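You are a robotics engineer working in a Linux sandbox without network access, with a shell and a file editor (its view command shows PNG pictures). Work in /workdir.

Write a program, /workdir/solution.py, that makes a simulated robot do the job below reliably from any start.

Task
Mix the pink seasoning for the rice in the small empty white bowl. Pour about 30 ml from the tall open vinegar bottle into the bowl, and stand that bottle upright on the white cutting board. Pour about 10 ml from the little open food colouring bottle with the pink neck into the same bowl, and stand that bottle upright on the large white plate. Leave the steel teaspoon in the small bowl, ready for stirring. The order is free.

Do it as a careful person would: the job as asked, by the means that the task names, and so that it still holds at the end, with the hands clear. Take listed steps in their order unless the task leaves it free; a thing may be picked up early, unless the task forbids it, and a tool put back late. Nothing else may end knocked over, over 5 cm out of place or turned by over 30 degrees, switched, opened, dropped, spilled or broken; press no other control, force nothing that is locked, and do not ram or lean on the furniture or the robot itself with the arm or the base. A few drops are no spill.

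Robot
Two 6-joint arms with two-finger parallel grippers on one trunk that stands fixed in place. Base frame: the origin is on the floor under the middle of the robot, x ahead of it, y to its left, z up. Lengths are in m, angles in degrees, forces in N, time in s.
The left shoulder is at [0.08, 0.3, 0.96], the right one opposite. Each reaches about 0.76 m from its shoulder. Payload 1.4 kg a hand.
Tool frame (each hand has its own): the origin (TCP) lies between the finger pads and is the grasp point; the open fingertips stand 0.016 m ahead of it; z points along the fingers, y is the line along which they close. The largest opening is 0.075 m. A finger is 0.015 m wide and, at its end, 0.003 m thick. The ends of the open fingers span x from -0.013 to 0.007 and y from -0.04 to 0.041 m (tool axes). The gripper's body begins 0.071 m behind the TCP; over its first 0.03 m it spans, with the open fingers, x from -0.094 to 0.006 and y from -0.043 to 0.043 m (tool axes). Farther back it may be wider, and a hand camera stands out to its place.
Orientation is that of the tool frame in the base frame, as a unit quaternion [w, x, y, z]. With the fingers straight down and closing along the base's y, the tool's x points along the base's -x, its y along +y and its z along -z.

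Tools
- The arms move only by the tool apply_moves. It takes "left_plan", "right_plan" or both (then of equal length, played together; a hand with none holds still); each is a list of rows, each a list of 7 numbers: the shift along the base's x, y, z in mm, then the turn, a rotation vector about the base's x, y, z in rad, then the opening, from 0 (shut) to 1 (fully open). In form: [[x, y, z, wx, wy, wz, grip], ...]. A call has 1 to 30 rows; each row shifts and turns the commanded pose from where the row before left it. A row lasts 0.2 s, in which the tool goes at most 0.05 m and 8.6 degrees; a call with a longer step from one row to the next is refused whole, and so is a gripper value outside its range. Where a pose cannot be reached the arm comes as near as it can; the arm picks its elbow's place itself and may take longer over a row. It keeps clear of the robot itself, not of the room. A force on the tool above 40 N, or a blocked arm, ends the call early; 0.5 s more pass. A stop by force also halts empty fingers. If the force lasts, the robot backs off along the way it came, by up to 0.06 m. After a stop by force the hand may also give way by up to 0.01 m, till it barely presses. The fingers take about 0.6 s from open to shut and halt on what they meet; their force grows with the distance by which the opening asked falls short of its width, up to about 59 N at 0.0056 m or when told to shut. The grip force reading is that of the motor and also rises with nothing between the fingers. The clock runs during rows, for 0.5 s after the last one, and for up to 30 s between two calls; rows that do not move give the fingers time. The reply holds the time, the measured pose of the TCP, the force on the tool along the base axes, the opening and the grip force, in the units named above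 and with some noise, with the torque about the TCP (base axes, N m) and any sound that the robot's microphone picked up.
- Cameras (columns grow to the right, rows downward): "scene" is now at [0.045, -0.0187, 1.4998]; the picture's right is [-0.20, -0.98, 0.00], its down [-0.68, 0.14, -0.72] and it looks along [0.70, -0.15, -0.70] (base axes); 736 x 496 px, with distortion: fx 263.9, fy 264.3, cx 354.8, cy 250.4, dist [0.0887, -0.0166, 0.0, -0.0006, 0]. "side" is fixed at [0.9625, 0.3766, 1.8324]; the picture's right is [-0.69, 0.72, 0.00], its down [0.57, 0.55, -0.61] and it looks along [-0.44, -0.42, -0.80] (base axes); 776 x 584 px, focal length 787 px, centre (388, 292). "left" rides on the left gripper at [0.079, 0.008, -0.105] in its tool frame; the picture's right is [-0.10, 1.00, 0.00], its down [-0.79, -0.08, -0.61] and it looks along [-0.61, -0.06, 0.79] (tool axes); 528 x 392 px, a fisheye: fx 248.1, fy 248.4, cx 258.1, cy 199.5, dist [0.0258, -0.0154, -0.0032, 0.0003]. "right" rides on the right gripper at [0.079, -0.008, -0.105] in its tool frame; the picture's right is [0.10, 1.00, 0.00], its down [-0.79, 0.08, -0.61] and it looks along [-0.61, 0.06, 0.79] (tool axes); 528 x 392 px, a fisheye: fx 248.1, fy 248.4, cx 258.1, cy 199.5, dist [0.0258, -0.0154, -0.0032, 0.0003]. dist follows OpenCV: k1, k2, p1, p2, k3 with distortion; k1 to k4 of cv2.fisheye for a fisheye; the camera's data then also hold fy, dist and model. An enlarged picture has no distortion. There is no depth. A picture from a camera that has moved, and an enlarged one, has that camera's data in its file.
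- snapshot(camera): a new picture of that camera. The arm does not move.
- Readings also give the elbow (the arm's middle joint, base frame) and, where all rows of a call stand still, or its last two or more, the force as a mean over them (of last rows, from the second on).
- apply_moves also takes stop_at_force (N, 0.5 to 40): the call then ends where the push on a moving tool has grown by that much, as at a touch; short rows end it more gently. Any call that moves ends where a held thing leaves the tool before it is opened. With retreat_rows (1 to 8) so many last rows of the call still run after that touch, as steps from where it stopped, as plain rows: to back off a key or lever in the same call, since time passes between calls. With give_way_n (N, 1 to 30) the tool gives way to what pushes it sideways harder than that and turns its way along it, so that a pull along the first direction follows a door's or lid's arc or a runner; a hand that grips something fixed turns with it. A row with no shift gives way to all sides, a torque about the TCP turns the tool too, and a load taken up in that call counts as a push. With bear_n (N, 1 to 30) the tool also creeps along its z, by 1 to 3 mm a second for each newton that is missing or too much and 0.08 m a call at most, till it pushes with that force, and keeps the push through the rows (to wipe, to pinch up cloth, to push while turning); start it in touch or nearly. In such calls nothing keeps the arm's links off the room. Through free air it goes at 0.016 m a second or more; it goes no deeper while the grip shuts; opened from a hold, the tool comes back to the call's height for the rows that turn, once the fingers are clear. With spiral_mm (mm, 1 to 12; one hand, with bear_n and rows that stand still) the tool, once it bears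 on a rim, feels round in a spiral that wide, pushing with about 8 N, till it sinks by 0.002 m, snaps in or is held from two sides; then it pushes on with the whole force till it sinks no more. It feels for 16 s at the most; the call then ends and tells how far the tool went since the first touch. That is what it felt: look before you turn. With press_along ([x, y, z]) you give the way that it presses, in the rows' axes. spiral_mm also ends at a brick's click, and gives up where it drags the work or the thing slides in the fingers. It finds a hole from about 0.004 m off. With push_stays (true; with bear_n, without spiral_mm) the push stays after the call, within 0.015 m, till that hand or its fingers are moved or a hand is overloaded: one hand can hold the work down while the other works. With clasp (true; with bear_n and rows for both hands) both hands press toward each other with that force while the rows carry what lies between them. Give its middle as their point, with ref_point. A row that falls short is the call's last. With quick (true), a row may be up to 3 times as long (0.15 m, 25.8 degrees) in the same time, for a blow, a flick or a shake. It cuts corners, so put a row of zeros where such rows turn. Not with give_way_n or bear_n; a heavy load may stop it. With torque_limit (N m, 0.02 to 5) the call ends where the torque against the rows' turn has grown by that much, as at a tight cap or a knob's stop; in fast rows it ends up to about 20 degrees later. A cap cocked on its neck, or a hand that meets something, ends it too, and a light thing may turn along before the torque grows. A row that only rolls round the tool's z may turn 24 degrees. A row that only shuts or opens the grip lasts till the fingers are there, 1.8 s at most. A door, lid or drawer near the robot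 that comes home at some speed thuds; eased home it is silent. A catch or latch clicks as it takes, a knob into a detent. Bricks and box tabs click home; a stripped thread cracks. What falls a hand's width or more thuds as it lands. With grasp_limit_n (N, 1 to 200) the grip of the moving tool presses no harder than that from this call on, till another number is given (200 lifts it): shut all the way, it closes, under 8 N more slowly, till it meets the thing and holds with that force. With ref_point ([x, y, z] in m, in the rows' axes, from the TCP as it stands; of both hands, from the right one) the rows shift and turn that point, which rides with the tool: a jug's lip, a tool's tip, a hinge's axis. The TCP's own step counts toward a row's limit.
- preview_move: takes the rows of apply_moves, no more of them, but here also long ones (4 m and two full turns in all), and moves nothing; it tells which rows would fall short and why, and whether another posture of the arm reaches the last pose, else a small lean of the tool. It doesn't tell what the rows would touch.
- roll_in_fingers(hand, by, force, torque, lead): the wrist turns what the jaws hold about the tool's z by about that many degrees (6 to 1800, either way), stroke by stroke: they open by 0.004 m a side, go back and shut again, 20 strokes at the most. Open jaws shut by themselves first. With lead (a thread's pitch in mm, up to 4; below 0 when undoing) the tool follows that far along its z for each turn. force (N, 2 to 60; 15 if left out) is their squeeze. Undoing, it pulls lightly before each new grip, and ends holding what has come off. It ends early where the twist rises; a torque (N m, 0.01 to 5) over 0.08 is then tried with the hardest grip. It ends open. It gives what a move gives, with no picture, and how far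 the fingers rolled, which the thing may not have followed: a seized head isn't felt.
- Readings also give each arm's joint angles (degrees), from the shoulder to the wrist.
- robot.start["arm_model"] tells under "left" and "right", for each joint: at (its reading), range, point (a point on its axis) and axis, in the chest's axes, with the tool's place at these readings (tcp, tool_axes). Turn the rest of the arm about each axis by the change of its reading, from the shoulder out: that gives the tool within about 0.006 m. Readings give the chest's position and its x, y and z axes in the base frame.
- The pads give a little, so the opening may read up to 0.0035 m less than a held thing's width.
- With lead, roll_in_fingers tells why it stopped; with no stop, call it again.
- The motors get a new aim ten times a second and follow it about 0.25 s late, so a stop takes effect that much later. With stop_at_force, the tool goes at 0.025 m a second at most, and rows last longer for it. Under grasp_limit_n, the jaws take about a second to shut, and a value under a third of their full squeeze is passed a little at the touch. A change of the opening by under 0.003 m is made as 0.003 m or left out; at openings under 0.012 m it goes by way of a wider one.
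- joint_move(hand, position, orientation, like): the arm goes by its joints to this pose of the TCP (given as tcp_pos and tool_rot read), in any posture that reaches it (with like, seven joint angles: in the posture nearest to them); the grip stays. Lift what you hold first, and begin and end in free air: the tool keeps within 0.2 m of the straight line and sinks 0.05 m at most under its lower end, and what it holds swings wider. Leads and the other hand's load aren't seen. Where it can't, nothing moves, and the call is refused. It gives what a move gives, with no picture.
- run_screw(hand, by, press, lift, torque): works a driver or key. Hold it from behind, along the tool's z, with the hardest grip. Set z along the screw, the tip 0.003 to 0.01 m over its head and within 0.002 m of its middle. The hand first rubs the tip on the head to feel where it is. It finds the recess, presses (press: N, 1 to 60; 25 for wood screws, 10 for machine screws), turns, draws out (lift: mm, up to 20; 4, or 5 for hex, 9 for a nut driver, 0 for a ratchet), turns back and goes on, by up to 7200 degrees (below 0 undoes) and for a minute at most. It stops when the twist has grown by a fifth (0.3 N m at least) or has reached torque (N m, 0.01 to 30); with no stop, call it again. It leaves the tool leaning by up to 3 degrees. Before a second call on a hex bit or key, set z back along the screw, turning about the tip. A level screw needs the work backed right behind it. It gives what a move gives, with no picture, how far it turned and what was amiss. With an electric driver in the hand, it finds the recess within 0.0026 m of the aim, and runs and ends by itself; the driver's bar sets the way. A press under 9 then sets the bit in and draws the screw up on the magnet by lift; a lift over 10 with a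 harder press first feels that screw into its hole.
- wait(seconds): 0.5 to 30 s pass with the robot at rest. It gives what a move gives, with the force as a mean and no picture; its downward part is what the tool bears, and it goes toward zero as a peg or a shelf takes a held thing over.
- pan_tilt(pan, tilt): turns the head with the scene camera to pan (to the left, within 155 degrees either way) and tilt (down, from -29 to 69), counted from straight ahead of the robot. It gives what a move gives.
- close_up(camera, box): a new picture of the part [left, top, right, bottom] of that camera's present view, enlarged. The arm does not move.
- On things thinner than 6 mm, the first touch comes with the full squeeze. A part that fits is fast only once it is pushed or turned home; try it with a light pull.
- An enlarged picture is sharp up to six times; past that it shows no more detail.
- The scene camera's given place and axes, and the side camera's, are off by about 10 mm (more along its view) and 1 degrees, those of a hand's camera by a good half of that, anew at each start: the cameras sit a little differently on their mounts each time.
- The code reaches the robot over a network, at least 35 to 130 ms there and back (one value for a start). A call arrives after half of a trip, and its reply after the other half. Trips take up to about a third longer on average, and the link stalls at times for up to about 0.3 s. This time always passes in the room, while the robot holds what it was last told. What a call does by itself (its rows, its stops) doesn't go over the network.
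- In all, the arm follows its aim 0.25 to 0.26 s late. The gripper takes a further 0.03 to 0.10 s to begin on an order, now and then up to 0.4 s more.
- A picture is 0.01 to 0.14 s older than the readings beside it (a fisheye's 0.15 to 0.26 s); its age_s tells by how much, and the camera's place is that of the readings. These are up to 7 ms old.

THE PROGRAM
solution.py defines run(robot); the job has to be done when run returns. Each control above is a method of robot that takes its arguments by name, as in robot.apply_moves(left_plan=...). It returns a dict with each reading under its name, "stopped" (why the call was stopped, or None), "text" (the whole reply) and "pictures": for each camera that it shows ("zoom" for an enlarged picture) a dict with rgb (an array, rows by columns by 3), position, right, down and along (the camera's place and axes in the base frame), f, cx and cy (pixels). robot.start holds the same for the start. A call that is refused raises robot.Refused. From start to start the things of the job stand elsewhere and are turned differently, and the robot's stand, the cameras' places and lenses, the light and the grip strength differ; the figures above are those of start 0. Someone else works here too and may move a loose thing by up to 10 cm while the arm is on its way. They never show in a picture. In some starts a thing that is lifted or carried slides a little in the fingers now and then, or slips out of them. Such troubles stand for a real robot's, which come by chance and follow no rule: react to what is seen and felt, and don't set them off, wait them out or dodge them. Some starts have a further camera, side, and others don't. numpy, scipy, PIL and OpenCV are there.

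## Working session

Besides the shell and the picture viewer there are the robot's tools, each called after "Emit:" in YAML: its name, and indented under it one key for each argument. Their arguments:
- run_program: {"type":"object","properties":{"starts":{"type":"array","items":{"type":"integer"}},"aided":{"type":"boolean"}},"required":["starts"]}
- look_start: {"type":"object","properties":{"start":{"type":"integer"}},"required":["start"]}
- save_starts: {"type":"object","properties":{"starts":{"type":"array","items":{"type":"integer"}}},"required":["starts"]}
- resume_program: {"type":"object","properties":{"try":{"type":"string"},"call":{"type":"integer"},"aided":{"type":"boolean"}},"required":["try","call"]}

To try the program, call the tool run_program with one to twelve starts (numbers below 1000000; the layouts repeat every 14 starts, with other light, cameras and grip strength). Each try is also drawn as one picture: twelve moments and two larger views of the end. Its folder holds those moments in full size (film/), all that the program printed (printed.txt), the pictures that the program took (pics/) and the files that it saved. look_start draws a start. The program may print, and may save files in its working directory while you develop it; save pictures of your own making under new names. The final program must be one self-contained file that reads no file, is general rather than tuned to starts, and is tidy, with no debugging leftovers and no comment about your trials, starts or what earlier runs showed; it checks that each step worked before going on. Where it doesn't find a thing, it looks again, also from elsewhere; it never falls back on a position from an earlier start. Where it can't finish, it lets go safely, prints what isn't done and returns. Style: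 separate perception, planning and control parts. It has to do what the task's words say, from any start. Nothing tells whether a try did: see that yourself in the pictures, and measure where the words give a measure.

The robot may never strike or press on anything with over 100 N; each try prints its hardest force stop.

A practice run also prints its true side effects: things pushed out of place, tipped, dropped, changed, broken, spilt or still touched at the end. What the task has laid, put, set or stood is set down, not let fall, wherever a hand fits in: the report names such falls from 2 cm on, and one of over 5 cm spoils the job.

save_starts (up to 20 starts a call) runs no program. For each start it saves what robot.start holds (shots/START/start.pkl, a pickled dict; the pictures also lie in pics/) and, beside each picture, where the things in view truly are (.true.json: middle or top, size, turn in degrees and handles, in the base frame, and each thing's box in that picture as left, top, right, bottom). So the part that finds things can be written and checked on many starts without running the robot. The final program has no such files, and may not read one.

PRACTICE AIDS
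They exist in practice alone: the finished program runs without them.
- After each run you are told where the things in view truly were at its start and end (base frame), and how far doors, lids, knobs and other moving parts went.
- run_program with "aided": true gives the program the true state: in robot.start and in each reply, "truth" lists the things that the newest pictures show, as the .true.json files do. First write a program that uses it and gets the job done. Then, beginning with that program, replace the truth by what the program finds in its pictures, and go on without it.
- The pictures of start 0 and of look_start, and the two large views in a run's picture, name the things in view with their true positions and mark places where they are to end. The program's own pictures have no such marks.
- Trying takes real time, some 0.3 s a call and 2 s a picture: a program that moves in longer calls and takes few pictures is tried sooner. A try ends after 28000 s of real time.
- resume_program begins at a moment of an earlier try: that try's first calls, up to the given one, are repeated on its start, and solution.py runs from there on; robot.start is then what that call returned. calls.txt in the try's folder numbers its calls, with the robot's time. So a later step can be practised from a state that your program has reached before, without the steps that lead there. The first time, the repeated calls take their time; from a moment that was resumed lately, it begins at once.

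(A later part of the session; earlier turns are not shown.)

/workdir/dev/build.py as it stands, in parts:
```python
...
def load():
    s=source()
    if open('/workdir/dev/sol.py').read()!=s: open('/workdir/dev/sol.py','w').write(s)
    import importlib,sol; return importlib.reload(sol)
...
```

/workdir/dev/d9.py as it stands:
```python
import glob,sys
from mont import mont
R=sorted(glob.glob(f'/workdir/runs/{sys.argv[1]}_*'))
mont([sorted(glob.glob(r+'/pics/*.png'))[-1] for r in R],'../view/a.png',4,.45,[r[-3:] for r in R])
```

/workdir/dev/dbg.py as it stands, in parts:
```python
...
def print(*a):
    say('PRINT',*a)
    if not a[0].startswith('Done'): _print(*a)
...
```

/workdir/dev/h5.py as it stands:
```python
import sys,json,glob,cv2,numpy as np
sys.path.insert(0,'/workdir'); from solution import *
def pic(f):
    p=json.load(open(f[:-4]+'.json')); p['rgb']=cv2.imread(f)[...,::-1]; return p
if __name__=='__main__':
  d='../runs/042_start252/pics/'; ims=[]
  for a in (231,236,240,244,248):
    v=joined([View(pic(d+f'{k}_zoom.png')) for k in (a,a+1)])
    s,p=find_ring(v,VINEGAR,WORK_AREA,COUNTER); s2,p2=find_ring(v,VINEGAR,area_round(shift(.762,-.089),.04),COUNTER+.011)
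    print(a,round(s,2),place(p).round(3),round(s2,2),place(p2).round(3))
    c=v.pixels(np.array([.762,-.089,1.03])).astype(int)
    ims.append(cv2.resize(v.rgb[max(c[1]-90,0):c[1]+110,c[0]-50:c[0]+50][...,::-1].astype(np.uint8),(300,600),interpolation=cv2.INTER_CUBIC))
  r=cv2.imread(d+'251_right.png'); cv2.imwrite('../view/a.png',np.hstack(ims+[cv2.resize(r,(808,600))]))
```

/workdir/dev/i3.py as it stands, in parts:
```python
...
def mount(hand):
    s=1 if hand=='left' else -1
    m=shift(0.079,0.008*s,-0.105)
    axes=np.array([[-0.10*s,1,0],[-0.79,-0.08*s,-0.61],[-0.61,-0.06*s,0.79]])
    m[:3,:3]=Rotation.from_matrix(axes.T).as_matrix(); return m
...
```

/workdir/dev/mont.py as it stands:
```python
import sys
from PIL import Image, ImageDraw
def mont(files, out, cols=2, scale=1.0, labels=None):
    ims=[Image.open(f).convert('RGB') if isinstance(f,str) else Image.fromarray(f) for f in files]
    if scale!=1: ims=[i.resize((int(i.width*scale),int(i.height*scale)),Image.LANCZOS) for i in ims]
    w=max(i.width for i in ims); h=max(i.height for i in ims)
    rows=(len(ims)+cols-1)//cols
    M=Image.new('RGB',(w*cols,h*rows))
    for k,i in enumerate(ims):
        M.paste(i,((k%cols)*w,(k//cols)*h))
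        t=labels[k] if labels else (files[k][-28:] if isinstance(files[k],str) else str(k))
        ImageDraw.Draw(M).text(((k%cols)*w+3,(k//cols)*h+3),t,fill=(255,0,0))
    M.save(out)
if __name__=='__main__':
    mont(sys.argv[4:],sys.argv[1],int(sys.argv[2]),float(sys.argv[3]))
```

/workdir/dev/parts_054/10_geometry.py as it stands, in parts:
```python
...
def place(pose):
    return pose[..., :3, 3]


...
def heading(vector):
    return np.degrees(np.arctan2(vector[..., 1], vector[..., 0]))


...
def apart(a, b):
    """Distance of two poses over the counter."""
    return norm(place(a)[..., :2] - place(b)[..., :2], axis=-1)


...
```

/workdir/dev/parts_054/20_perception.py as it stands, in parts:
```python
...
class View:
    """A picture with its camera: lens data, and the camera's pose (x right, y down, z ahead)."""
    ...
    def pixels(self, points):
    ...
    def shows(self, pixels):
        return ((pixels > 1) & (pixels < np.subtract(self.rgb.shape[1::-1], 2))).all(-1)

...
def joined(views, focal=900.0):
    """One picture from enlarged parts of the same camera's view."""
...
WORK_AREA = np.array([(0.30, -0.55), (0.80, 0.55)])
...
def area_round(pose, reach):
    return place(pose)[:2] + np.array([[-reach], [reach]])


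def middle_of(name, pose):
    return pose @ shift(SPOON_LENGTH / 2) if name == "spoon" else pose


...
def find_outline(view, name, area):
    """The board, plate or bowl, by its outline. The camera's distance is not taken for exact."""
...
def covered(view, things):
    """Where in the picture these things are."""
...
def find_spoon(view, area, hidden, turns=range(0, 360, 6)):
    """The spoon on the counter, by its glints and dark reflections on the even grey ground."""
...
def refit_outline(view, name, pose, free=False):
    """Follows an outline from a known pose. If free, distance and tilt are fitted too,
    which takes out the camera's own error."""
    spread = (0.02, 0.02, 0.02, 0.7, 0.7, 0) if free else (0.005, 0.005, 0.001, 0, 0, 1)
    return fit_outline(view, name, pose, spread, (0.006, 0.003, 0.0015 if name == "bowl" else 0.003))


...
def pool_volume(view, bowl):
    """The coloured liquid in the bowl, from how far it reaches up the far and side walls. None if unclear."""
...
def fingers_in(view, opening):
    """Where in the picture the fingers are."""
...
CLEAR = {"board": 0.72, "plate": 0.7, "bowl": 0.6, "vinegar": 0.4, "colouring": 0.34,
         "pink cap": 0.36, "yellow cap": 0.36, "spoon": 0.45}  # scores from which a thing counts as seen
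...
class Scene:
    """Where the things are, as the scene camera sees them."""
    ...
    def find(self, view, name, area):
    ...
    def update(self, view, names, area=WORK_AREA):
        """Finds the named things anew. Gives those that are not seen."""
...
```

Emit:
run_program:
  starts: [297,298,299,300,301,302,303,304,305,306,307,308]

```text
start 297: the program ran to its end; ended at 656 s after 384 calls; force stops 0; side effects: none; picture: runs/055_start297/film.png
truly, at the start (base frame, m): rice vinegar bottle middle [0.547, -0.33, 0.999], turned -12.0 degrees; small rice bowl middle [0.524, -0.128, 0.93], turned 158.0 degrees; board top [0.765, -0.02, 0.911], turned -88.0 degrees; food colouring bottle middle [0.546, 0.04, 0.943], turned -7.0 degrees; serving plate top [0.445, 0.232, 0.906], turned 112.0 degrees; teaspoon middle [0.418, -0.164, 0.907], turned -89.0 degrees; serving plate middle [0.445, 0.232, 0.91], turned 112.0 degrees; vinegar cap middle [0.5, -0.4, 0.908], turned -90.0 degrees; right unit drawer middle [0.577, -0.3, 0.78], slid to 0.0 (shut 0.0, open 0.475); colouring cap middle [0.6, 0.33, 0.908], turned -90.0 degrees; right middle cupboard door middle [0.379, 0.176, 0.51], turned to 0.0 degrees (shut 0.0, open 108.0)
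truly, at the end (base frame, m): rice vinegar bottle middle [0.683, -0.149, 1.01], turned 25.0 degrees; small rice bowl middle [0.524, -0.128, 0.93], turned 158.0 degrees; board top [0.765, -0.02, 0.911], turned -88.0 degrees; food colouring bottle middle [0.445, 0.225, 0.949], turned 46.0 degrees; serving plate top [0.445, 0.232, 0.906], turned 112.0 degrees; teaspoon middle [0.563, -0.121, 0.951], turned -169.0 degrees; vinegar cap middle [0.5, -0.4, 0.908], turned -90.0 degrees
truly, parts that move: right unit drawer slides from 0 (shut) to 475 (open) mm: 0 at the start, 0 to 0 on the way, 0 at the end; right middle cupboard door turns from 0 (shut) to 108 (open) degrees: 0 at the start, 0 to 0 on the way, 0 at the end; lunch box catch turns from 0 (shut) to 100 (open) degrees: 0 at the start, 0 to 0 on the way, 0 at the end
Trying again: the bowl is not seen where it was
Done: 9.6 of 10 ml colouring poured
Done: colouring bottle on the plate
Done: 31.6 of 30 ml vinegar poured
Done: vinegar bottle on the board
Done: spoon in the bowl

start 298: the program ran to its end; ended at 780 s after 460 calls; force stops 0; side effects: none; picture: runs/055_start298/film.png
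truly, at the start (base frame, m): rice vinegar bottle middle [0.692, -0.32, 0.999], turned 90.0 degrees; small rice bowl middle [0.57, -0.035, 0.93], turned 4.0 degrees; board top [0.815, -0.02, 0.911], turned -88.0 degrees; food colouring bottle middle [0.425, 0.054, 0.943], turned 75.0 degrees; serving plate top [0.487, 0.273, 0.906], turned -20.0 degrees; teaspoon middle [0.507, -0.195, 0.907], turned -1.0 degrees; serving plate middle [0.487, 0.273, 0.91], turned -20.0 degrees; vinegar cap middle [0.55, -0.4, 0.908], turned -90.0 degrees; right unit drawer middle [0.627, -0.3, 0.78], slid to 0.0 (shut 0.0, open 0.475); colouring cap middle [0.65, 0.33, 0.908], turned -90.0 degrees; right middle cupboard door middle [0.429, 0.176, 0.51], turned to 0.0 degrees (shut 0.0, open 108.0)
truly, at the end (base frame, m): rice vinegar bottle middle [0.756, -0.136, 1.01], turned 109.0 degrees; small rice bowl middle [0.57, -0.035, 0.93], turned 4.0 degrees; board top [0.815, -0.02, 0.911], turned -88.0 degrees; food colouring bottle middle [0.491, 0.27, 0.949], turned 111.0 degrees; serving plate top [0.487, 0.273, 0.906], turned -20.0 degrees; teaspoon middle [0.563, -0.115, 0.907], turned 3.0 degrees
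truly, parts that move: right unit drawer slides from 0 (shut) to 475 (open) mm: 0 at the start, 0 to 0 on the way, 0 at the end; right middle cupboard door turns from 0 (shut) to 108 (open) degrees: 0 at the start, 0 to 0 on the way, 0 at the end; lunch box catch turns from 0 (shut) to 100 (open) degrees: 0 at the start, 0 to 0 on the way, 0 at the end; lunch box lid turns from 0 (shut) to 105 (open) degrees: -0 at the start, -0 to -0 on the way, -0 at the end
Trying again: the spoon is not where it was
Trying again: the spoon is not where it was
Trying again: the spoon is not where it was
Trying again: the spoon is not where it was
Trying again: the spoon is not where it was
Trying again: the spoon is not where it was
Trying again: the spoon is not where it was
Trying again: the spoon is not where it was
Trying again: the spoon is not where it was
Trying again: the spoon is not where it was
Trying again: the spoon is not where it was
Trying again: the spoon is not where it was
Giving up on the step add_spoon
Done: 9.5 of 10 ml colouring poured
Done: colouring bottle on the plate
Done: 30.1 of 30 ml vinegar poured
Done: vinegar bottle on the board
NOT done: spoon in the bowl

start 299: the program ran to its end; ended at 415 s after 262 calls; force stops 0; side effects: none; picture: runs/055_start299/film.png
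truly, at the start (base frame, m): rice vinegar bottle middle [0.44, -0.271, 0.999], turned 11.0 degrees; small rice bowl middle [0.537, -0.008, 0.93], turned -87.0 degrees; board top [0.765, 0.03, 0.911], turned -88.0 degrees; food colouring bottle middle [0.579, 0.129, 0.943], turned 61.0 degrees; serving plate top [0.52, 0.27, 0.906], turned -90.0 degrees; teaspoon middle [0.393, -0.082, 0.907], turned -143.0 degrees; vinegar cap middle [0.5, -0.35, 0.908], turned -90.0 degrees; serving plate middle [0.52, 0.27, 0.91], turned -90.0 degrees; colouring cap middle [0.6, 0.38, 0.908], turned -90.0 degrees; right unit drawer middle [0.577, -0.25, 0.78], slid to 0.0 (shut 0.0, open 0.475); right middle cupboard door middle [0.379, 0.226, 0.51], turned to 0.0 degrees (shut 0.0, open 108.0)
truly, at the end (base frame, m): rice vinegar bottle middle [0.718, -0.077, 1.01], turned 13.0 degrees; small rice bowl middle [0.537, -0.008, 0.93], turned -87.0 degrees; board top [0.765, 0.03, 0.911], turned -88.0 degrees; food colouring bottle middle [0.528, 0.278, 0.949], turned 75.0 degrees; serving plate top [0.52, 0.27, 0.906], turned -90.0 degrees; teaspoon middle [0.578, 0.011, 0.954], turned -150.0 degrees
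truly, parts that move: right unit drawer slides from 0 (shut) to 475 (open) mm: 0 at the start, 0 to 0 on the way, 0 at the end; right middle cupboard door turns from 0 (shut) to 108 (open) degrees: 0 at the start, 0 to 0 on the way, 0 at the end; lunch box catch turns from 0 (shut) to 100 (open) degrees: 0 at the start, 0 to 0 on the way, 0 at the end
Done: 9.9 of 10 ml colouring poured
Done: colouring bottle on the plate
Done: 31.4 of 30 ml vinegar poured
Done: vinegar bottle on the board
Done: spoon in the bowl

start 300: the program ran to its end; ended at 440 s after 270 calls; force stops 0; side effects: none; picture: runs/055_start300/film.png
truly, at the start (base frame, m): rice vinegar bottle middle [0.582, -0.207, 0.999], turned -82.0 degrees; small rice bowl middle [0.521, -0.063, 0.93], turned 21.0 degrees; board top [0.765, 0.03, 0.911], turned -88.0 degrees; food colouring bottle middle [0.563, 0.077, 0.943], turned -152.0 degrees; serving plate top [0.428, 0.366, 0.906], turned 75.0 degrees; teaspoon middle [0.385, 0.074, 0.907], turned 97.0 degrees; vinegar cap middle [0.5, -0.35, 0.908], turned -90.0 degrees; serving plate middle [0.428, 0.366, 0.91], turned 75.0 degrees; right unit drawer middle [0.577, -0.25, 0.78], slid to 0.0 (shut 0.0, open 0.475); colouring cap middle [0.6, 0.38, 0.908], turned -90.0 degrees
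truly, at the end (base frame, m): rice vinegar bottle middle [0.714, -0.081, 1.01], turned -71.0 degrees; small rice bowl middle [0.521, -0.063, 0.93], turned 21.0 degrees; board top [0.765, 0.03, 0.911], turned -88.0 degrees; food colouring bottle middle [0.428, 0.366, 0.949], turned -97.0 degrees; serving plate top [0.428, 0.366, 0.906], turned 75.0 degrees; teaspoon middle [0.556, -0.086, 0.952], turned 146.0 degrees; serving plate middle [0.428, 0.366, 0.91], turned 75.0 degrees; vinegar cap middle [0.5, -0.35, 0.908], turned -90.0 degrees
truly, parts that move: right unit drawer slides from 0 (shut) to 475 (open) mm: 0 at the start, 0 to 0 on the way, 0 at the end; lunch box catch turns from 0 (shut) to 100 (open) degrees: 0 at the start, 0 to 0 on the way, 0 at the end; lunch box lid turns from 0 (shut) to 105 (open) degrees: -0 at the start, -0 to -0 on the way, -0 at the end; right middle cupboard door turns from 0 (shut) to 108 (open) degrees: 0 at the start, 0 to 0 on the way, 0 at the end
Done: 9.8 of 10 ml colouring poured
Done: colouring bottle on the plate
Done: 29.7 of 30 ml vinegar poured
Done: vinegar bottle on the board
Done: spoon in the bowl

start 301: the program ran to its end; ended at 403 s after 241 calls; force stops 0; side effects: none; picture: runs/055_start301/film.png
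truly, at the start (base frame, m): rice vinegar bottle middle [0.687, -0.268, 0.999], turned 53.0 degrees; small rice bowl middle [0.563, -0.138, 0.93], turned 70.0 degrees; board top [0.815, -0.02, 0.911], turned -88.0 degrees; food colouring bottle middle [0.648, 0.002, 0.943], turned -78.0 degrees; serving plate top [0.488, 0.258, 0.906], turned 174.0 degrees; teaspoon middle [0.414, -0.032, 0.907], turned -98.0 degrees; serving plate middle [0.488, 0.258, 0.91], turned 174.0 degrees; vinegar cap middle [0.55, -0.4, 0.908], turned -90.0 degrees; right unit drawer middle [0.627, -0.3, 0.78], slid to 0.0 (shut 0.0, open 0.475); colouring cap middle [0.65, 0.33, 0.908], turned -90.0 degrees; right middle cupboard door middle [0.429, 0.176, 0.51], turned to 0.0 degrees (shut 0.0, open 108.0)
truly, at the end (base frame, m): rice vinegar bottle middle [0.743, -0.166, 1.01], turned 75.0 degrees; small rice bowl middle [0.563, -0.138, 0.93], turned 70.0 degrees; board top [0.815, -0.02, 0.911], turned -88.0 degrees; food colouring bottle middle [0.497, 0.257, 0.949], turned -63.0 degrees; serving plate top [0.488, 0.258, 0.906], turned 174.0 degrees; teaspoon middle [0.599, -0.114, 0.953], turned -148.0 degrees
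truly, parts that move: right unit drawer slides from 0 (shut) to 475 (open) mm: 0 at the start, 0 to 0 on the way, 0 at the end; right middle cupboard door turns from 0 (shut) to 108 (open) degrees: 0 at the start, 0 to 0 on the way, 0 at the end; lunch box catch turns from 0 (shut) to 100 (open) degrees: 0 at the start, 0 to 0 on the way, 0 at the end; lunch box lid turns from 0 (shut) to 105 (open) degrees: -0 at the start, -0 to -0 on the way, -0 at the end
Done: 8.8 of 10 ml colouring poured
Done: colouring bottle on the plate
Done: 33.2 of 30 ml vinegar poured
Done: vinegar bottle on the board
Done: spoon in the bowl

start 302: the program ran to its end; ended at 402 s after 241 calls; force stops 0; side effects: none; picture: runs/055_start302/film.png
truly, at the start (base frame, m): rice vinegar bottle middle [0.44, -0.178, 0.999], turned -157.0 degrees; small rice bowl middle [0.524, -0.049, 0.93], turned 66.0 degrees; board top [0.765, 0.03, 0.911], turned -88.0 degrees; food colouring bottle middle [0.584, 0.116, 0.943], turned 26.0 degrees; serving plate top [0.468, 0.379, 0.906], turned -95.0 degrees; teaspoon middle [0.41, -0.05, 0.907], turned -90.0 degrees; vinegar cap middle [0.5, -0.35, 0.908], turned -90.0 degrees; serving plate middle [0.468, 0.379, 0.91], turned -95.0 degrees; right unit drawer middle [0.577, -0.25, 0.78], slid to 0.0 (shut 0.0, open 0.475); colouring cap middle [0.6, 0.38, 0.908], turned -90.0 degrees; right middle cupboard door middle [0.379, 0.226, 0.51], turned to 0.0 degrees (shut 0.0, open 108.0)
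truly, at the end (base frame, m): rice vinegar bottle middle [0.696, 0.091, 1.01], turned -135.0 degrees; small rice bowl middle [0.524, -0.049, 0.93], turned 66.0 degrees; board top [0.765, 0.03, 0.911], turned -89.0 degrees; food colouring bottle middle [0.475, 0.377, 0.949], turned 54.0 degrees; serving plate top [0.468, 0.379, 0.906], turned -95.0 degrees; teaspoon middle [0.55, -0.018, 0.951], turned -146.0 degrees; serving plate middle [0.468, 0.379, 0.91], turned -95.0 degrees
truly, parts that move: right unit drawer slides from 0 (shut) to 475 (open) mm: 0 at the start, 0 to 0 on the way, 0 at the end; right middle cupboard door turns from 0 (shut) to 108 (open) degrees: 0 at the start, 0 to 0 on the way, 0 at the end
Done: 9.9 of 10 ml colouring poured
Done: colouring bottle on the plate
Done: 32.7 of 30 ml vinegar poured
Done: vinegar bottle on the board
Done: spoon in the bowl

start 303: the program ran to its end; ended at 405 s after 245 calls; force stops 0; side effects: none; picture: runs/055_start303/film.png
truly, at the start (base frame, m): rice vinegar bottle middle [0.558, -0.1, 0.999], turned 16.0 degrees; small rice bowl middle [0.519, 0.055, 0.93], turned 121.0 degrees; board top [0.765, 0.03, 0.911], turned -88.0 degrees; food colouring bottle middle [0.391, 0.064, 0.943], turned -163.0 degrees; serving plate top [0.52, 0.27, 0.906], turned -90.0 degrees; teaspoon middle [0.418, -0.108, 0.907], turned 81.0 degrees; serving plate middle [0.52, 0.27, 0.91], turned -90.0 degrees; vinegar cap middle [0.5, -0.35, 0.908], turned -90.0 degrees; right unit drawer middle [0.577, -0.25, 0.78], slid to 0.0 (shut 0.0, open 0.475); colouring cap middle [0.6, 0.38, 0.908], turned -90.0 degrees; right middle cupboard door middle [0.379, 0.226, 0.51], turned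 to 0.0 degrees (shut 0.0, open 108.0)
truly, at the end (base frame, m): rice vinegar bottle middle [0.713, -0.076, 1.01], turned -26.0 degrees; small rice bowl middle [0.522, 0.059, 0.93], turned 127.0 degrees; board top [0.765, 0.03, 0.911], turned -89.0 degrees; food colouring bottle middle [0.527, 0.266, 0.949], turned -143.0 degrees; serving plate top [0.52, 0.27, 0.906], turned -90.0 degrees; teaspoon middle [0.536, 0.024, 0.95], turned 105.0 degrees
truly, parts that move: right unit drawer slides from 0 (shut) to 475 (open) mm: 0 at the start, 0 to 0 on the way, 0 at the end; right middle cupboard door turns from 0 (shut) to 108 (open) degrees: 0 at the start, 0 to 0 on the way, 0 at the end; lunch box catch turns from 0 (shut) to 100 (open) degrees: 0 at the start, 0 to 0 on the way, 0 at the end
Trying again: the bowl is not seen where it was
Done: 11.8 of 10 ml colouring poured
Done: colouring bottle on the plate
Done: 32.2 of 30 ml vinegar poured
Done: vinegar bottle on the board
Done: spoon in the bowl

start 304: the program ran to its end; ended at 392 s after 240 calls; force stops 0; side effects: none; picture: runs/055_start304/film.png
truly, at the start (base frame, m): rice vinegar bottle middle [0.528, -0.256, 0.999], turned -111.0 degrees; small rice bowl middle [0.6, -0.107, 0.93], turned 179.0 degrees; board top [0.815, -0.02, 0.911], turned -88.0 degrees; food colouring bottle middle [0.512, 0.001, 0.943], turned 116.0 degrees; serving plate top [0.464, 0.208, 0.906], turned -1.0 degrees; teaspoon middle [0.441, -0.05, 0.907], turned 101.0 degrees; serving plate middle [0.464, 0.208, 0.91], turned -1.0 degrees; vinegar cap middle [0.55, -0.4, 0.908], turned -90.0 degrees; right unit drawer middle [0.627, -0.3, 0.78], slid to 0.0 (shut 0.0, open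 0.475); colouring cap middle [0.65, 0.33, 0.908], turned -90.0 degrees; right middle cupboard door middle [0.429, 0.176, 0.51], turned to 0.0 degrees (shut 0.0, open 108.0)
truly, at the end (base frame, m): rice vinegar bottle middle [0.739, -0.159, 1.01], turned -102.0 degrees; small rice bowl middle [0.6, -0.107, 0.93], turned 179.0 degrees; board top [0.815, -0.02, 0.911], turned -88.0 degrees; food colouring bottle middle [0.461, 0.205, 0.949], turned 147.0 degrees; serving plate top [0.464, 0.208, 0.906], turned -1.0 degrees; teaspoon middle [0.64, -0.103, 0.951], turned 167.0 degrees
truly, parts that move: right unit drawer slides from 0 (shut) to 475 (open) mm: 0 at the start, 0 to 0 on the way, 0 at the end; right middle cupboard door turns from 0 (shut) to 108 (open) degrees: 0 at the start, 0 to 0 on the way, 0 at the end; lunch box catch turns from 0 (shut) to 100 (open) degrees: 0 at the start, 0 to 0 on the way, 0 at the end
Done: 9.4 of 10 ml colouring poured
Done: colouring bottle on the plate
Done: 31.8 of 30 ml vinegar poured
Done: vinegar bottle on the board
Done: spoon in the bowl

start 305: the program ran to its end; ended at 482 s after 290 calls; force stops 0; side effects: none; picture: runs/055_start305/film.png
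truly, at the start (base frame, m): rice vinegar bottle middle [0.574, -0.292, 0.999], turned 67.0 degrees; small rice bowl middle [0.528, 0.059, 0.93], turned 39.0 degrees; board top [0.765, 0.08, 0.911], turned -88.0 degrees; food colouring bottle middle [0.383, 0.19, 0.943], turned -17.0 degrees; serving plate top [0.52, 0.32, 0.906], turned -90.0 degrees; teaspoon middle [0.39, 0.041, 0.907], turned 111.0 degrees; vinegar cap middle [0.5, -0.3, 0.908], turned -90.0 degrees; serving plate middle [0.52, 0.32, 0.91], turned -90.0 degrees; right unit drawer middle [0.577, -0.2, 0.78], slid to 0.0 (shut 0.0, open 0.475); colouring cap middle [0.6, 0.43, 0.908], turned -90.0 degrees; right middle cupboard door middle [0.379, 0.276, 0.51], turned to 0.0 degrees (shut 0.0, open 108.0)
truly, at the end (base frame, m): rice vinegar bottle middle [0.7, -0.035, 1.01], turned 121.0 degrees; small rice bowl middle [0.528, 0.059, 0.93], turned 39.0 degrees; board top [0.765, 0.08, 0.911], turned -88.0 degrees; food colouring bottle middle [0.532, 0.328, 0.949], turned -2.0 degrees; serving plate top [0.52, 0.32, 0.906], turned -90.0 degrees; teaspoon middle [0.562, 0.076, 0.95], turned -175.0 degrees
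truly, parts that move: right unit drawer slides from 0 (shut) to 475 (open) mm: 0 at the start, 0 to 0 on the way, 0 at the end; right middle cupboard door turns from 0 (shut) to 108 (open) degrees: 0 at the start, 0 to 0 on the way, 0 at the end; lunch box catch turns from 0 (shut) to 100 (open) degrees: 0 at the start, 0 to 0 on the way, 0 at the end; lunch box lid turns from 0 (shut) to 105 (open) degrees: -0 at the start, -0 to -0 on the way, -0 at the end
Trying again: the spoon is not where it was
Done: 10.5 of 10 ml colouring poured
Done: colouring bottle on the plate
Done: 30.2 of 30 ml vinegar poured
Done: vinegar bottle on the board
Done: spoon in the bowl

start 306: the program ran to its end; ended at 401 s after 244 calls; force stops 0; side effects: none; picture: runs/055_start306/film.png
truly, at the start (base frame, m): rice vinegar bottle middle [0.55, -0.15, 0.999], turned 102.0 degrees; small rice bowl middle [0.595, -0.03, 0.93], turned 105.0 degrees; board top [0.815, -0.02, 0.911], turned -88.0 degrees; food colouring bottle middle [0.473, 0.054, 0.943], turned 7.0 degrees; serving plate top [0.487, 0.229, 0.906], turned -104.0 degrees; teaspoon middle [0.409, -0.114, 0.907], turned 89.0 degrees; serving plate middle [0.487, 0.229, 0.91], turned -104.0 degrees; vinegar cap middle [0.55, -0.4, 0.908], turned -90.0 degrees; right unit drawer middle [0.627, -0.3, 0.78], slid to 0.0 (shut 0.0, open 0.475); colouring cap middle [0.65, 0.33, 0.908], turned -90.0 degrees; right middle cupboard door middle [0.429, 0.176, 0.51], turned to 0.0 degrees (shut 0.0, open 108.0)
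truly, at the end (base frame, m): rice vinegar bottle middle [0.747, -0.094, 1.01], turned 81.0 degrees; small rice bowl middle [0.594, -0.031, 0.93], turned 105.0 degrees; board top [0.815, -0.02, 0.911], turned -88.0 degrees; food colouring bottle middle [0.488, 0.229, 0.949], turned 30.0 degrees; serving plate top [0.487, 0.229, 0.906], turned -104.0 degrees; teaspoon middle [0.628, -0.024, 0.949], turned -155.0 degrees
truly, parts that move: right unit drawer slides from 0 (shut) to 475 (open) mm: 0 at the start, 0 to 0 on the way, 0 at the end; right middle cupboard door turns from 0 (shut) to 108 (open) degrees: 0 at the start, 0 to 0 on the way, 0 at the end
Done: 9.2 of 10 ml colouring poured
Done: colouring bottle on the plate
Done: 33.7 of 30 ml vinegar poured
Done: vinegar bottle on the board
Done: spoon in the bowl

start 307: the program ran to its end; ended at 435 s after 259 calls; force stops 0; side effects: none; picture: runs/055_start307/film.png
truly, at the start (base frame, m): rice vinegar bottle middle [0.384, -0.239, 0.999], turned 55.0 degrees; small rice bowl middle [0.527, -0.084, 0.93], turned -21.0 degrees; board top [0.765, 0.03, 0.911], turned -88.0 degrees; food colouring bottle middle [0.574, 0.077, 0.943], turned 134.0 degrees; serving plate top [0.52, 0.27, 0.906], turned -90.0 degrees; teaspoon middle [0.392, -0.083, 0.907], turned 90.0 degrees; vinegar cap middle [0.5, -0.35, 0.908], turned -90.0 degrees; serving plate middle [0.52, 0.27, 0.91], turned -90.0 degrees; colouring cap middle [0.6, 0.38, 0.908], turned -90.0 degrees; right unit drawer middle [0.577, -0.25, 0.78], slid to 0.0 (shut 0.0, open 0.475); right middle cupboard door middle [0.379, 0.226, 0.51], turned to 0.0 degrees (shut 0.0, open 108.0)
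truly, at the end (base frame, m): rice vinegar bottle middle [0.713, 0.093, 1.01], turned 92.0 degrees; small rice bowl middle [0.527, -0.084, 0.93], turned -20.0 degrees; board top [0.765, 0.03, 0.911], turned -89.0 degrees; food colouring bottle middle [0.52, 0.271, 0.949], turned 141.0 degrees; serving plate top [0.52, 0.27, 0.906], turned -90.0 degrees; teaspoon middle [0.518, -0.052, 0.949], turned -61.0 degrees
truly, parts that move: right unit drawer slides from 0 (shut) to 475 (open) mm: 0 at the start, 0 to 0 on the way, 0 at the end; right middle cupboard door turns from 0 (shut) to 108 (open) degrees: 0 at the start, 0 to 0 on the way, 0 at the end
Done: 10.2 of 10 ml colouring poured
Done: colouring bottle on the plate
Done: 32.4 of 30 ml vinegar poured
Done: vinegar bottle on the board
Done: spoon in the bowl

start 308: the program ran to its end; ended at 409 s after 244 calls; force stops 0; side effects: none; picture: runs/055_start308/film.png
truly, at the start (base frame, m): rice vinegar bottle middle [0.629, -0.229, 0.999], turned -92.0 degrees; small rice bowl middle [0.502, -0.042, 0.93], turned 126.0 degrees; board top [0.815, -0.02, 0.911], turned -88.0 degrees; food colouring bottle middle [0.62, -0.039, 0.943], turned -17.0 degrees; serving plate top [0.57, 0.22, 0.906], turned -90.0 degrees; teaspoon middle [0.452, -0.214, 0.907], turned -162.0 degrees; vinegar cap middle [0.55, -0.4, 0.908], turned -90.0 degrees; serving plate middle [0.57, 0.22, 0.91], turned -90.0 degrees; right unit drawer middle [0.627, -0.3, 0.78], slid to 0.0 (shut 0.0, open 0.475); colouring cap middle [0.65, 0.33, 0.908], turned -90.0 degrees; right middle cupboard door middle [0.429, 0.176, 0.51], turned to 0.0 degrees (shut 0.0, open 108.0)
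truly, at the end (base frame, m): rice vinegar bottle middle [0.763, -0.099, 1.01], turned -99.0 degrees; small rice bowl middle [0.502, -0.042, 0.93], turned 126.0 degrees; board top [0.815, -0.02, 0.911], turned -89.0 degrees; food colouring bottle middle [0.582, 0.22, 0.949], turned 12.0 degrees; serving plate top [0.57, 0.22, 0.906], turned -90.0 degrees; teaspoon middle [0.536, -0.032, 0.949], turned -149.0 degrees; vinegar cap middle [0.55, -0.4, 0.908], turned -90.0 degrees
truly, parts that move: right unit drawer slides from 0 (shut) to 475 (open) mm: 0 at the start, 0 to 0 on the way, 0 at the end; right middle cupboard door turns from 0 (shut) to 108 (open) degrees: 0 at the start, 0 to 0 on the way, 0 at the end; lunch box catch turns from 0 (shut) to 100 (open) degrees: 0 at the start, 0 to 0 on the way, 0 at the end
Done: 9.7 of 10 ml colouring poured
Done: colouring bottle on the plate
Done: 31.5 of 30 ml vinegar poured
Done: vinegar bottle on the board
Done: spoon in the bowl
```

```bash
cd /workdir/dev; python3 d9.py 055; ls ../runs/055_start298/pics/*.png | sed 's/.*\///' | sort -n | tail -100 | head -60 | tr '\n' ' '
```

```text
256_zoom.png 257_zoom.png 258_zoom.png 259_zoom.png 260_zoom.png 266_zoom.png 269_zoom.png 272_zoom.png 276_zoom.png 280_zoom.png 281_zoom.png 282_zoom.png 283_zoom.png 284_zoom.png 290_zoom.png 293_zoom.png 295_zoom.png 298_zoom.png 301_zoom.png 302_zoom.png 303_zoom.png 305_zoom.png 306_zoom.png 310_zoom.png 313_zoom.png 315_zoom.png 319_zoom.png 323_zoom.png 324_zoom.png 325_zoom.png 326_zoom.png 327_zoom.png 331_zoom.png 335_zoom.png 338_zoom.png 342_zoom.png 345_zoom.png 346_zoom.png 347_zoom.png 348_zoom.png 349_zoom.png 356_zoom.png 363_zoom.png 365_zoom.png 368_zoom.png 371_zoom.png 375_zoom.png 376_zoom.png 377_zoom.png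 378_zoom.png 379_zoom.png 384_zoom.png 387_zoom.png 391_zoom.png 395_zoom.png 398_zoom.png 399_zoom.png 400_zoom.png 401_zoom.png 402_zoom.png 
```

View /workdir/view/a.png

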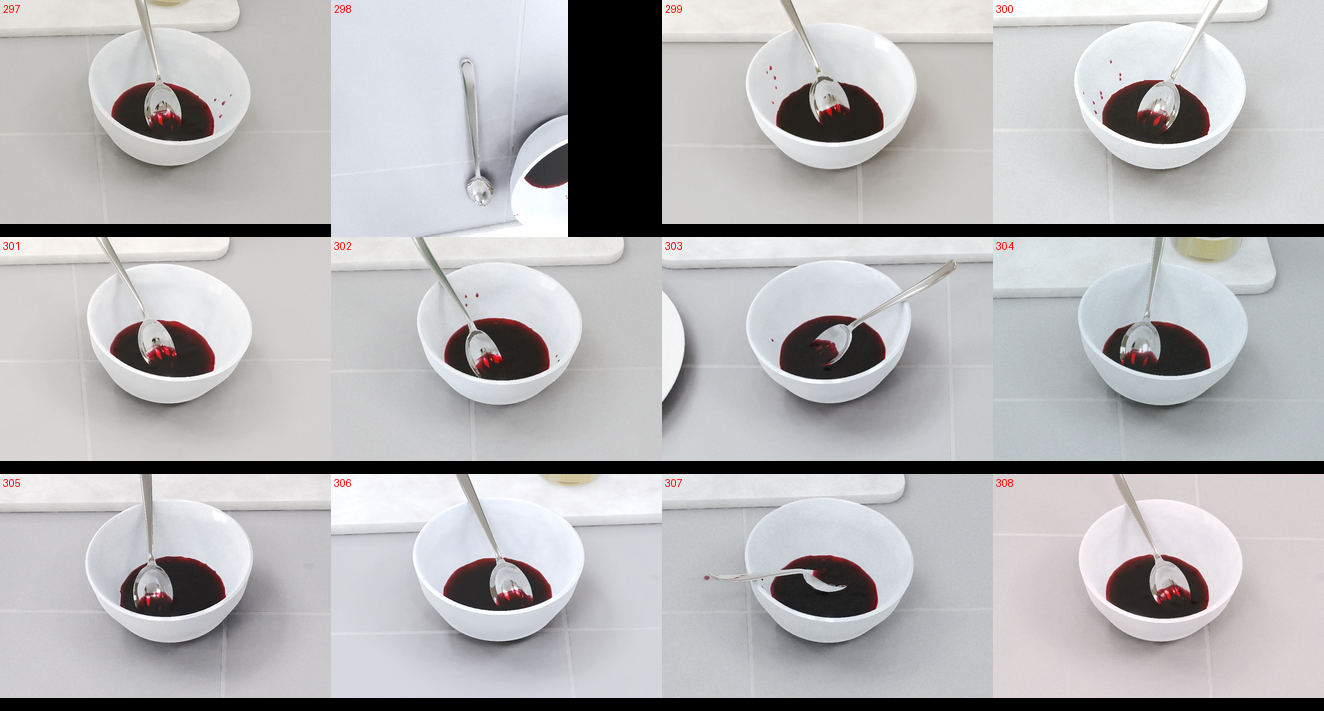

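```bash
cd /workdir/dev; cat > j6.py <<'EOF'
import sys,glob,os,json
from h5 import *
from mont import mont
d='../runs/055_start298/pics/'
ims=[];lab=[]
for a,hand in ((256,(266,269,272,276)),(280,(290,293,295,298)),(301,(310,313))):
    ov=joined([View(pic(d+f'{k}_zoom.png')) for k in (a,a+1)])
    sc=Scene(None); print(sc.update(ov,list(CLEAR)))
    s,p=sc.find(ov,'spoon',WORK_AREA); print(a,round(s,2),place(middle_of('spoon',p)).round(3),round(heading(p[:3,0])))
    hidden=covered(ov,{o:sc.things[o] for o in sc.things if o!='spoon'})
    for t in (range(-30,30,6),range(150,210,6)):
        s2,p2=find_spoon(ov,WORK_AREA,hidden,t); print('    ',round(s2,2),place(middle_of('spoon',p2)).round(3),round(heading(p2[:3,0])))
    c=ov.pixels(np.array([.563,-.1,.91])).astype(int)
    im=ov.rgb.copy(); im[hidden>0]*=0.8
    ims.append(cv2.resize(im[c[1]-110:c[1]+110,c[0]-110:c[0]+110].astype(np.uint8),(528,528),interpolation=cv2.INTER_CUBIC)); lab.append(str(a))
    for k in hand:
        v=View(pic(d+f'{k}_zoom.png')); o=[]
        for t in (0,180):
            s3,p3=find_spoon(v,area_round(middle_of('spoon',p),0.045),np.zeros(v.rgb.shape[:2],np.uint8),t+np.arange(-24,25,2))
            o.append(f'{s3:.2f} {place(middle_of("spoon",p3)).round(3)} {heading(p3[:3,0]):.0f}')
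        print('   hand',k,*o)
        if a==280: ims.append(v.rgb.astype(np.uint8)); lab.append(str(k))
mont(ims,'../view/a.png',4,0.8,lab)
EOF
python3 j6.py
```

```text
['spoon']
256 0.45 [ 0.543 -0.12   0.9  ] 180
     0.45 [ 0.552 -0.118  0.9  ] 0
     0.45 [ 0.543 -0.12   0.9  ] 180
   hand 266 0.37 [ 0.551 -0.117  0.9  ] -4 0.68 [ 0.542 -0.115  0.9  ] 180
   hand 269 0.36 [ 0.551 -0.109  0.9  ] 4 0.67 [ 0.54  -0.115  0.9  ] 180
   hand 272 0.27 [ 0.552 -0.118  0.9  ] -2 0.60 [ 0.543 -0.118  0.9  ] 180
   hand 276 0.37 [ 0.554 -0.115  0.9  ] -4 0.68 [ 0.54  -0.114  0.9  ] 180
[]
280 0.47 [ 0.545 -0.12   0.9  ] 180
     0.46 [ 0.554 -0.118  0.9  ] 0
     0.47 [ 0.545 -0.12   0.9  ] 180
   hand 290 0.39 [ 0.551 -0.109  0.9  ] 4 0.67 [ 0.542 -0.115  0.9  ] 180
   hand 293 0.37 [ 0.554 -0.117  0.9  ] -4 0.65 [ 0.539 -0.115  0.9  ] 180
   hand 295 0.25 [ 0.551 -0.115  0.9  ] 2 0.55 [ 0.542 -0.118  0.9  ] 180
   hand 298 0.36 [ 0.549 -0.108  0.9  ] 4 0.67 [ 0.54  -0.114  0.9  ] 180
[]
301 0.45 [ 0.552 -0.118  0.9  ] 0
     0.45 [ 0.552 -0.118  0.9  ] 0
     0.44 [ 0.543 -0.12   0.9  ] 180
   hand 310 0.37 [ 0.552 -0.117  0.9  ] -4 0.67 [ 0.542 -0.115  0.9  ] 180
   hand 313 0.35 [ 0.554 -0.117  0.9  ] -4 0.67 [ 0.539 -0.115  0.9  ] 180
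```

View /workdir/view/a.png

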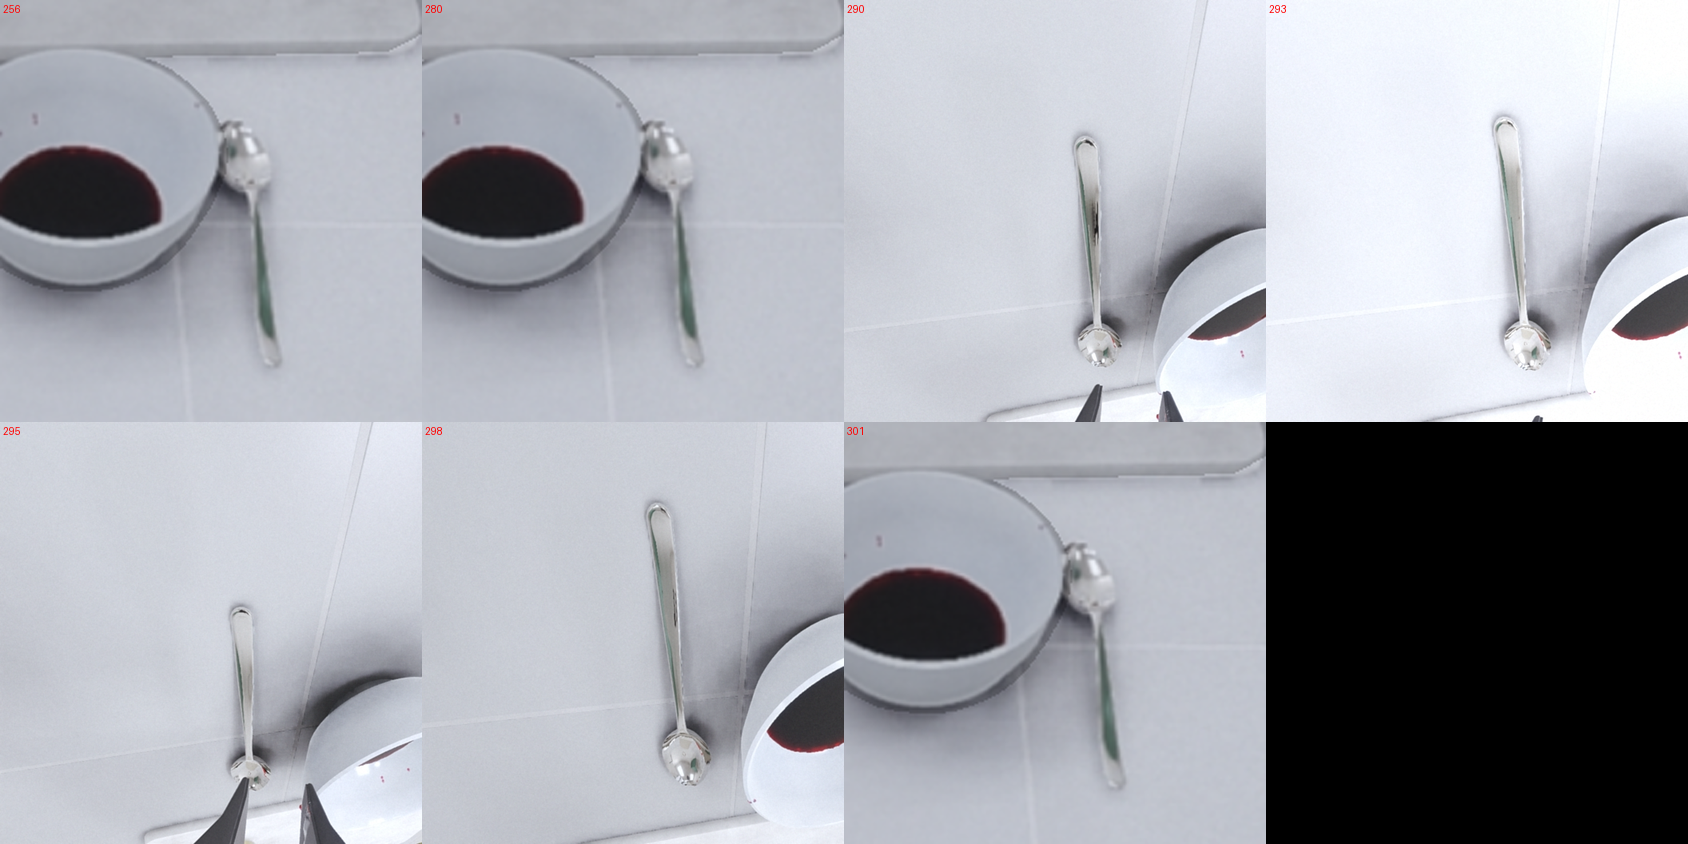

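```bash
cd /workdir/dev; cat > j7.py <<'EOF'
import sys,glob,pickle,cv2,numpy as np
from h5 import *
out=[]
for f in sorted(glob.glob('../runs/0[234]*/log.pkl')):
    if f[8:11] not in('027','028','030','037','038','039','040'): continue
    for e in pickle.load(open(f,'rb')):
        if 'pose' not in e or e['args'].get('camera')=='scene' or 'sight_spoon' not in e['stack']: continue
        p=dict(e['pic']); p['rgb']=cv2.imdecode(p['rgb'],1); v=View(p,e['pose'])
        hid=fingers_in(View(p,inv(np.eye(4))@MOUNT) if False else v,0) if False else None
        hand=e['args']['camera']
        from i3 import mount
        hid=fingers_in(View(p,mount(hand)),e['state'][hand+'_width'])
        s,pose=e['res']; area=area_round(middle_of('spoon',pose),0.045); h=heading(pose[:3,0])
        a=find_spoon(v,area,hid,h+np.arange(-18,19,2))[0]; b=find_spoon(v,area,hid,h+180+np.arange(-18,19,2))[0]
        out.append((a,b))
        if b>a-0.08: print(f[8:11],f[-11:-8],e['n'],f'{s:.2f} {a:.2f} rev {b:.2f}',flush=True)
o=np.array(out); print(len(o),np.percentile(o[:,0]-o[:,1],[0,2,10,50]).round(2),np.percentile(o[:,1],[50,90,100]).round(2))
EOF
timeout 560 python3 j7.py
```

```text
027 208 194 0.37 0.38 rev 0.46
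027 208 204 0.47 0.50 rev 0.55
040 136 267 0.67 0.41 rev 0.35
86 [-0.08  0.03  0.18  0.25] [0.35 0.47 0.55]
```

```bash
cd /workdir/dev; cat > j8.py <<'EOF'
import sys,glob,os,json
from h5 import *
from mont import mont
d=glob.glob(f'../runs/{sys.argv[1]}_start{sys.argv[2]}')[0]+'/pics/'
fs=sorted(glob.glob(d+'*_zoom.png'),key=lambda f:int(os.path.basename(f).split('_')[0]))
ov=joined([View(pic(d+f'{k:03d}_zoom.png')) for k in (27,28)])
s,b=find_outline(ov,'bowl',WORK_AREA)
s,b0=refit_outline(View(pic(d+'029_zoom.png')),'bowl',b,free=True)
o=[]
for f in fs:
    p=pic(f)
    if p['position'][2]<1.4 or p['f']<1500: continue
    v=View(p)
    if not v.shows(v.pixels(place(b0))): continue
    s,b=refit_outline(v,'bowl',b0); vol=pool_volume(v,b)
    o.append(f"{os.path.basename(f)[:3]}:{s:.2f}/{apart(b,b0)*1000:.0f}mm/{'-' if vol is None else round(vol,1)}")
print(*o)
EOF
python3 j8.py 055 303; python3 j8.py 055 297
```

```text
029:0.98/0mm/0.0 031:0.98/0mm/0.0 054:0.52/0mm/138.2 057:0.80/0mm/0.0 064:0.84/0mm/0.0 069:0.87/0mm/0.0 074:0.80/0mm/0.0 079:0.80/0mm/0.0 084:0.84/0mm/3.7 086:0.84/0mm/3.4 091:0.84/0mm/5.2 093:0.85/0mm/5.3 098:0.84/0mm/6.8 100:0.84/0mm/6.8 105:0.79/5mm/12.1 107:0.77/5mm/12.1 113:0.98/5mm/12.0 115:0.98/5mm/12.0 117:0.98/5mm/12.0 141:0.98/5mm/12.0 142:0.98/5mm/12.0 145:0.98/5mm/12.0 147:0.98/5mm/11.9 149:0.98/5mm/12.0 170:0.98/5mm/12.0 173:0.89/5mm/12.1 179:0.88/5mm/12.1 184:0.90/5mm/9.7 186:0.89/5mm/12.0 190:0.90/5mm/10.7 193:0.88/5mm/12.0 197:0.88/5mm/19.3 199:0.86/5mm/19.5 204:0.86/5mm/25.4 206:0.86/5mm/26.1 210:0.89/5mm/33.8 213:0.87/5mm/34.1 217:0.89/5mm/43.7 219:0.89/5mm/44.0 238:0.98/5mm/44.1 239:0.98/5mm/44.0 242:0.98/5mm/44.0 271:0.85/5mm/44.1 281:0.95/5mm/44.8
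029:0.98/0mm/0.0 031:0.98/0mm/0.0 056:0.21/0mm/0.0 062:0.98/0mm/0.0 064:0.98/0mm/0.0 065:0.98/0mm/0.0 069:0.89/0mm/0.0 077:0.84/1mm/0.0 082:0.84/1mm/0.0 087:0.84/0mm/0.0 092:0.89/0mm/0.0 097:0.86/1mm/2.1 099:0.85/0mm/2.4 104:0.89/0mm/2.5 106:0.86/0mm/2.5 109:0.93/0mm/2.5 135:0.98/0mm/2.5 137:0.98/0mm/2.5 161:0.53/1mm/0.0 164:0.84/0mm/2.5 171:0.85/0mm/2.5 175:0.84/0mm/2.5 180:0.87/0mm/2.5 184:0.82/0mm/2.5 189:0.85/0mm/2.4 193:0.85/1mm/2.5 198:0.89/0mm/4.1 200:0.89/0mm/4.8 204:0.84/0mm/6.0 207:0.87/0mm/7.2 211:0.89/0mm/9.3 213:0.89/1mm/9.2 239:0.98/0mm/9.4 241:0.98/0mm/9.3 278:0.98/0mm/9.2 279:0.98/0mm/9.4 282:0.98/0mm/9.2 284:0.98/0mm/9.3 286:0.98/0mm/9.2 307:0.98/0mm/9.2 309:0.98/0mm/9.5 316:0.98/0mm/7.4 318:0.98/0mm/9.4 322:0.98/0mm/7.4 324:0.98/0mm/9.4 328:0.98/0mm/9.4 333:0.98/0mm/9.3 337:0.98/0mm/9.5 341:0.97/0mm/8.0 343:0.97/0mm/8.0 348:0.98/0mm/20.7 350:0.98/0mm/21.1 354:0.97/0mm/24.6 356:0.97/0mm/23.6 360:0.98/0mm/34.1 362:0.98/0mm/33.9 367:0.98/0mm/41.4 369:0.98/0mm/40.4 387:0.98/0mm/41.4 388:0.98/0mm/41.4 391:0.98/0mm/41.2 421:0.75/0mm/41.3 431:0.98/0mm/42.9
```

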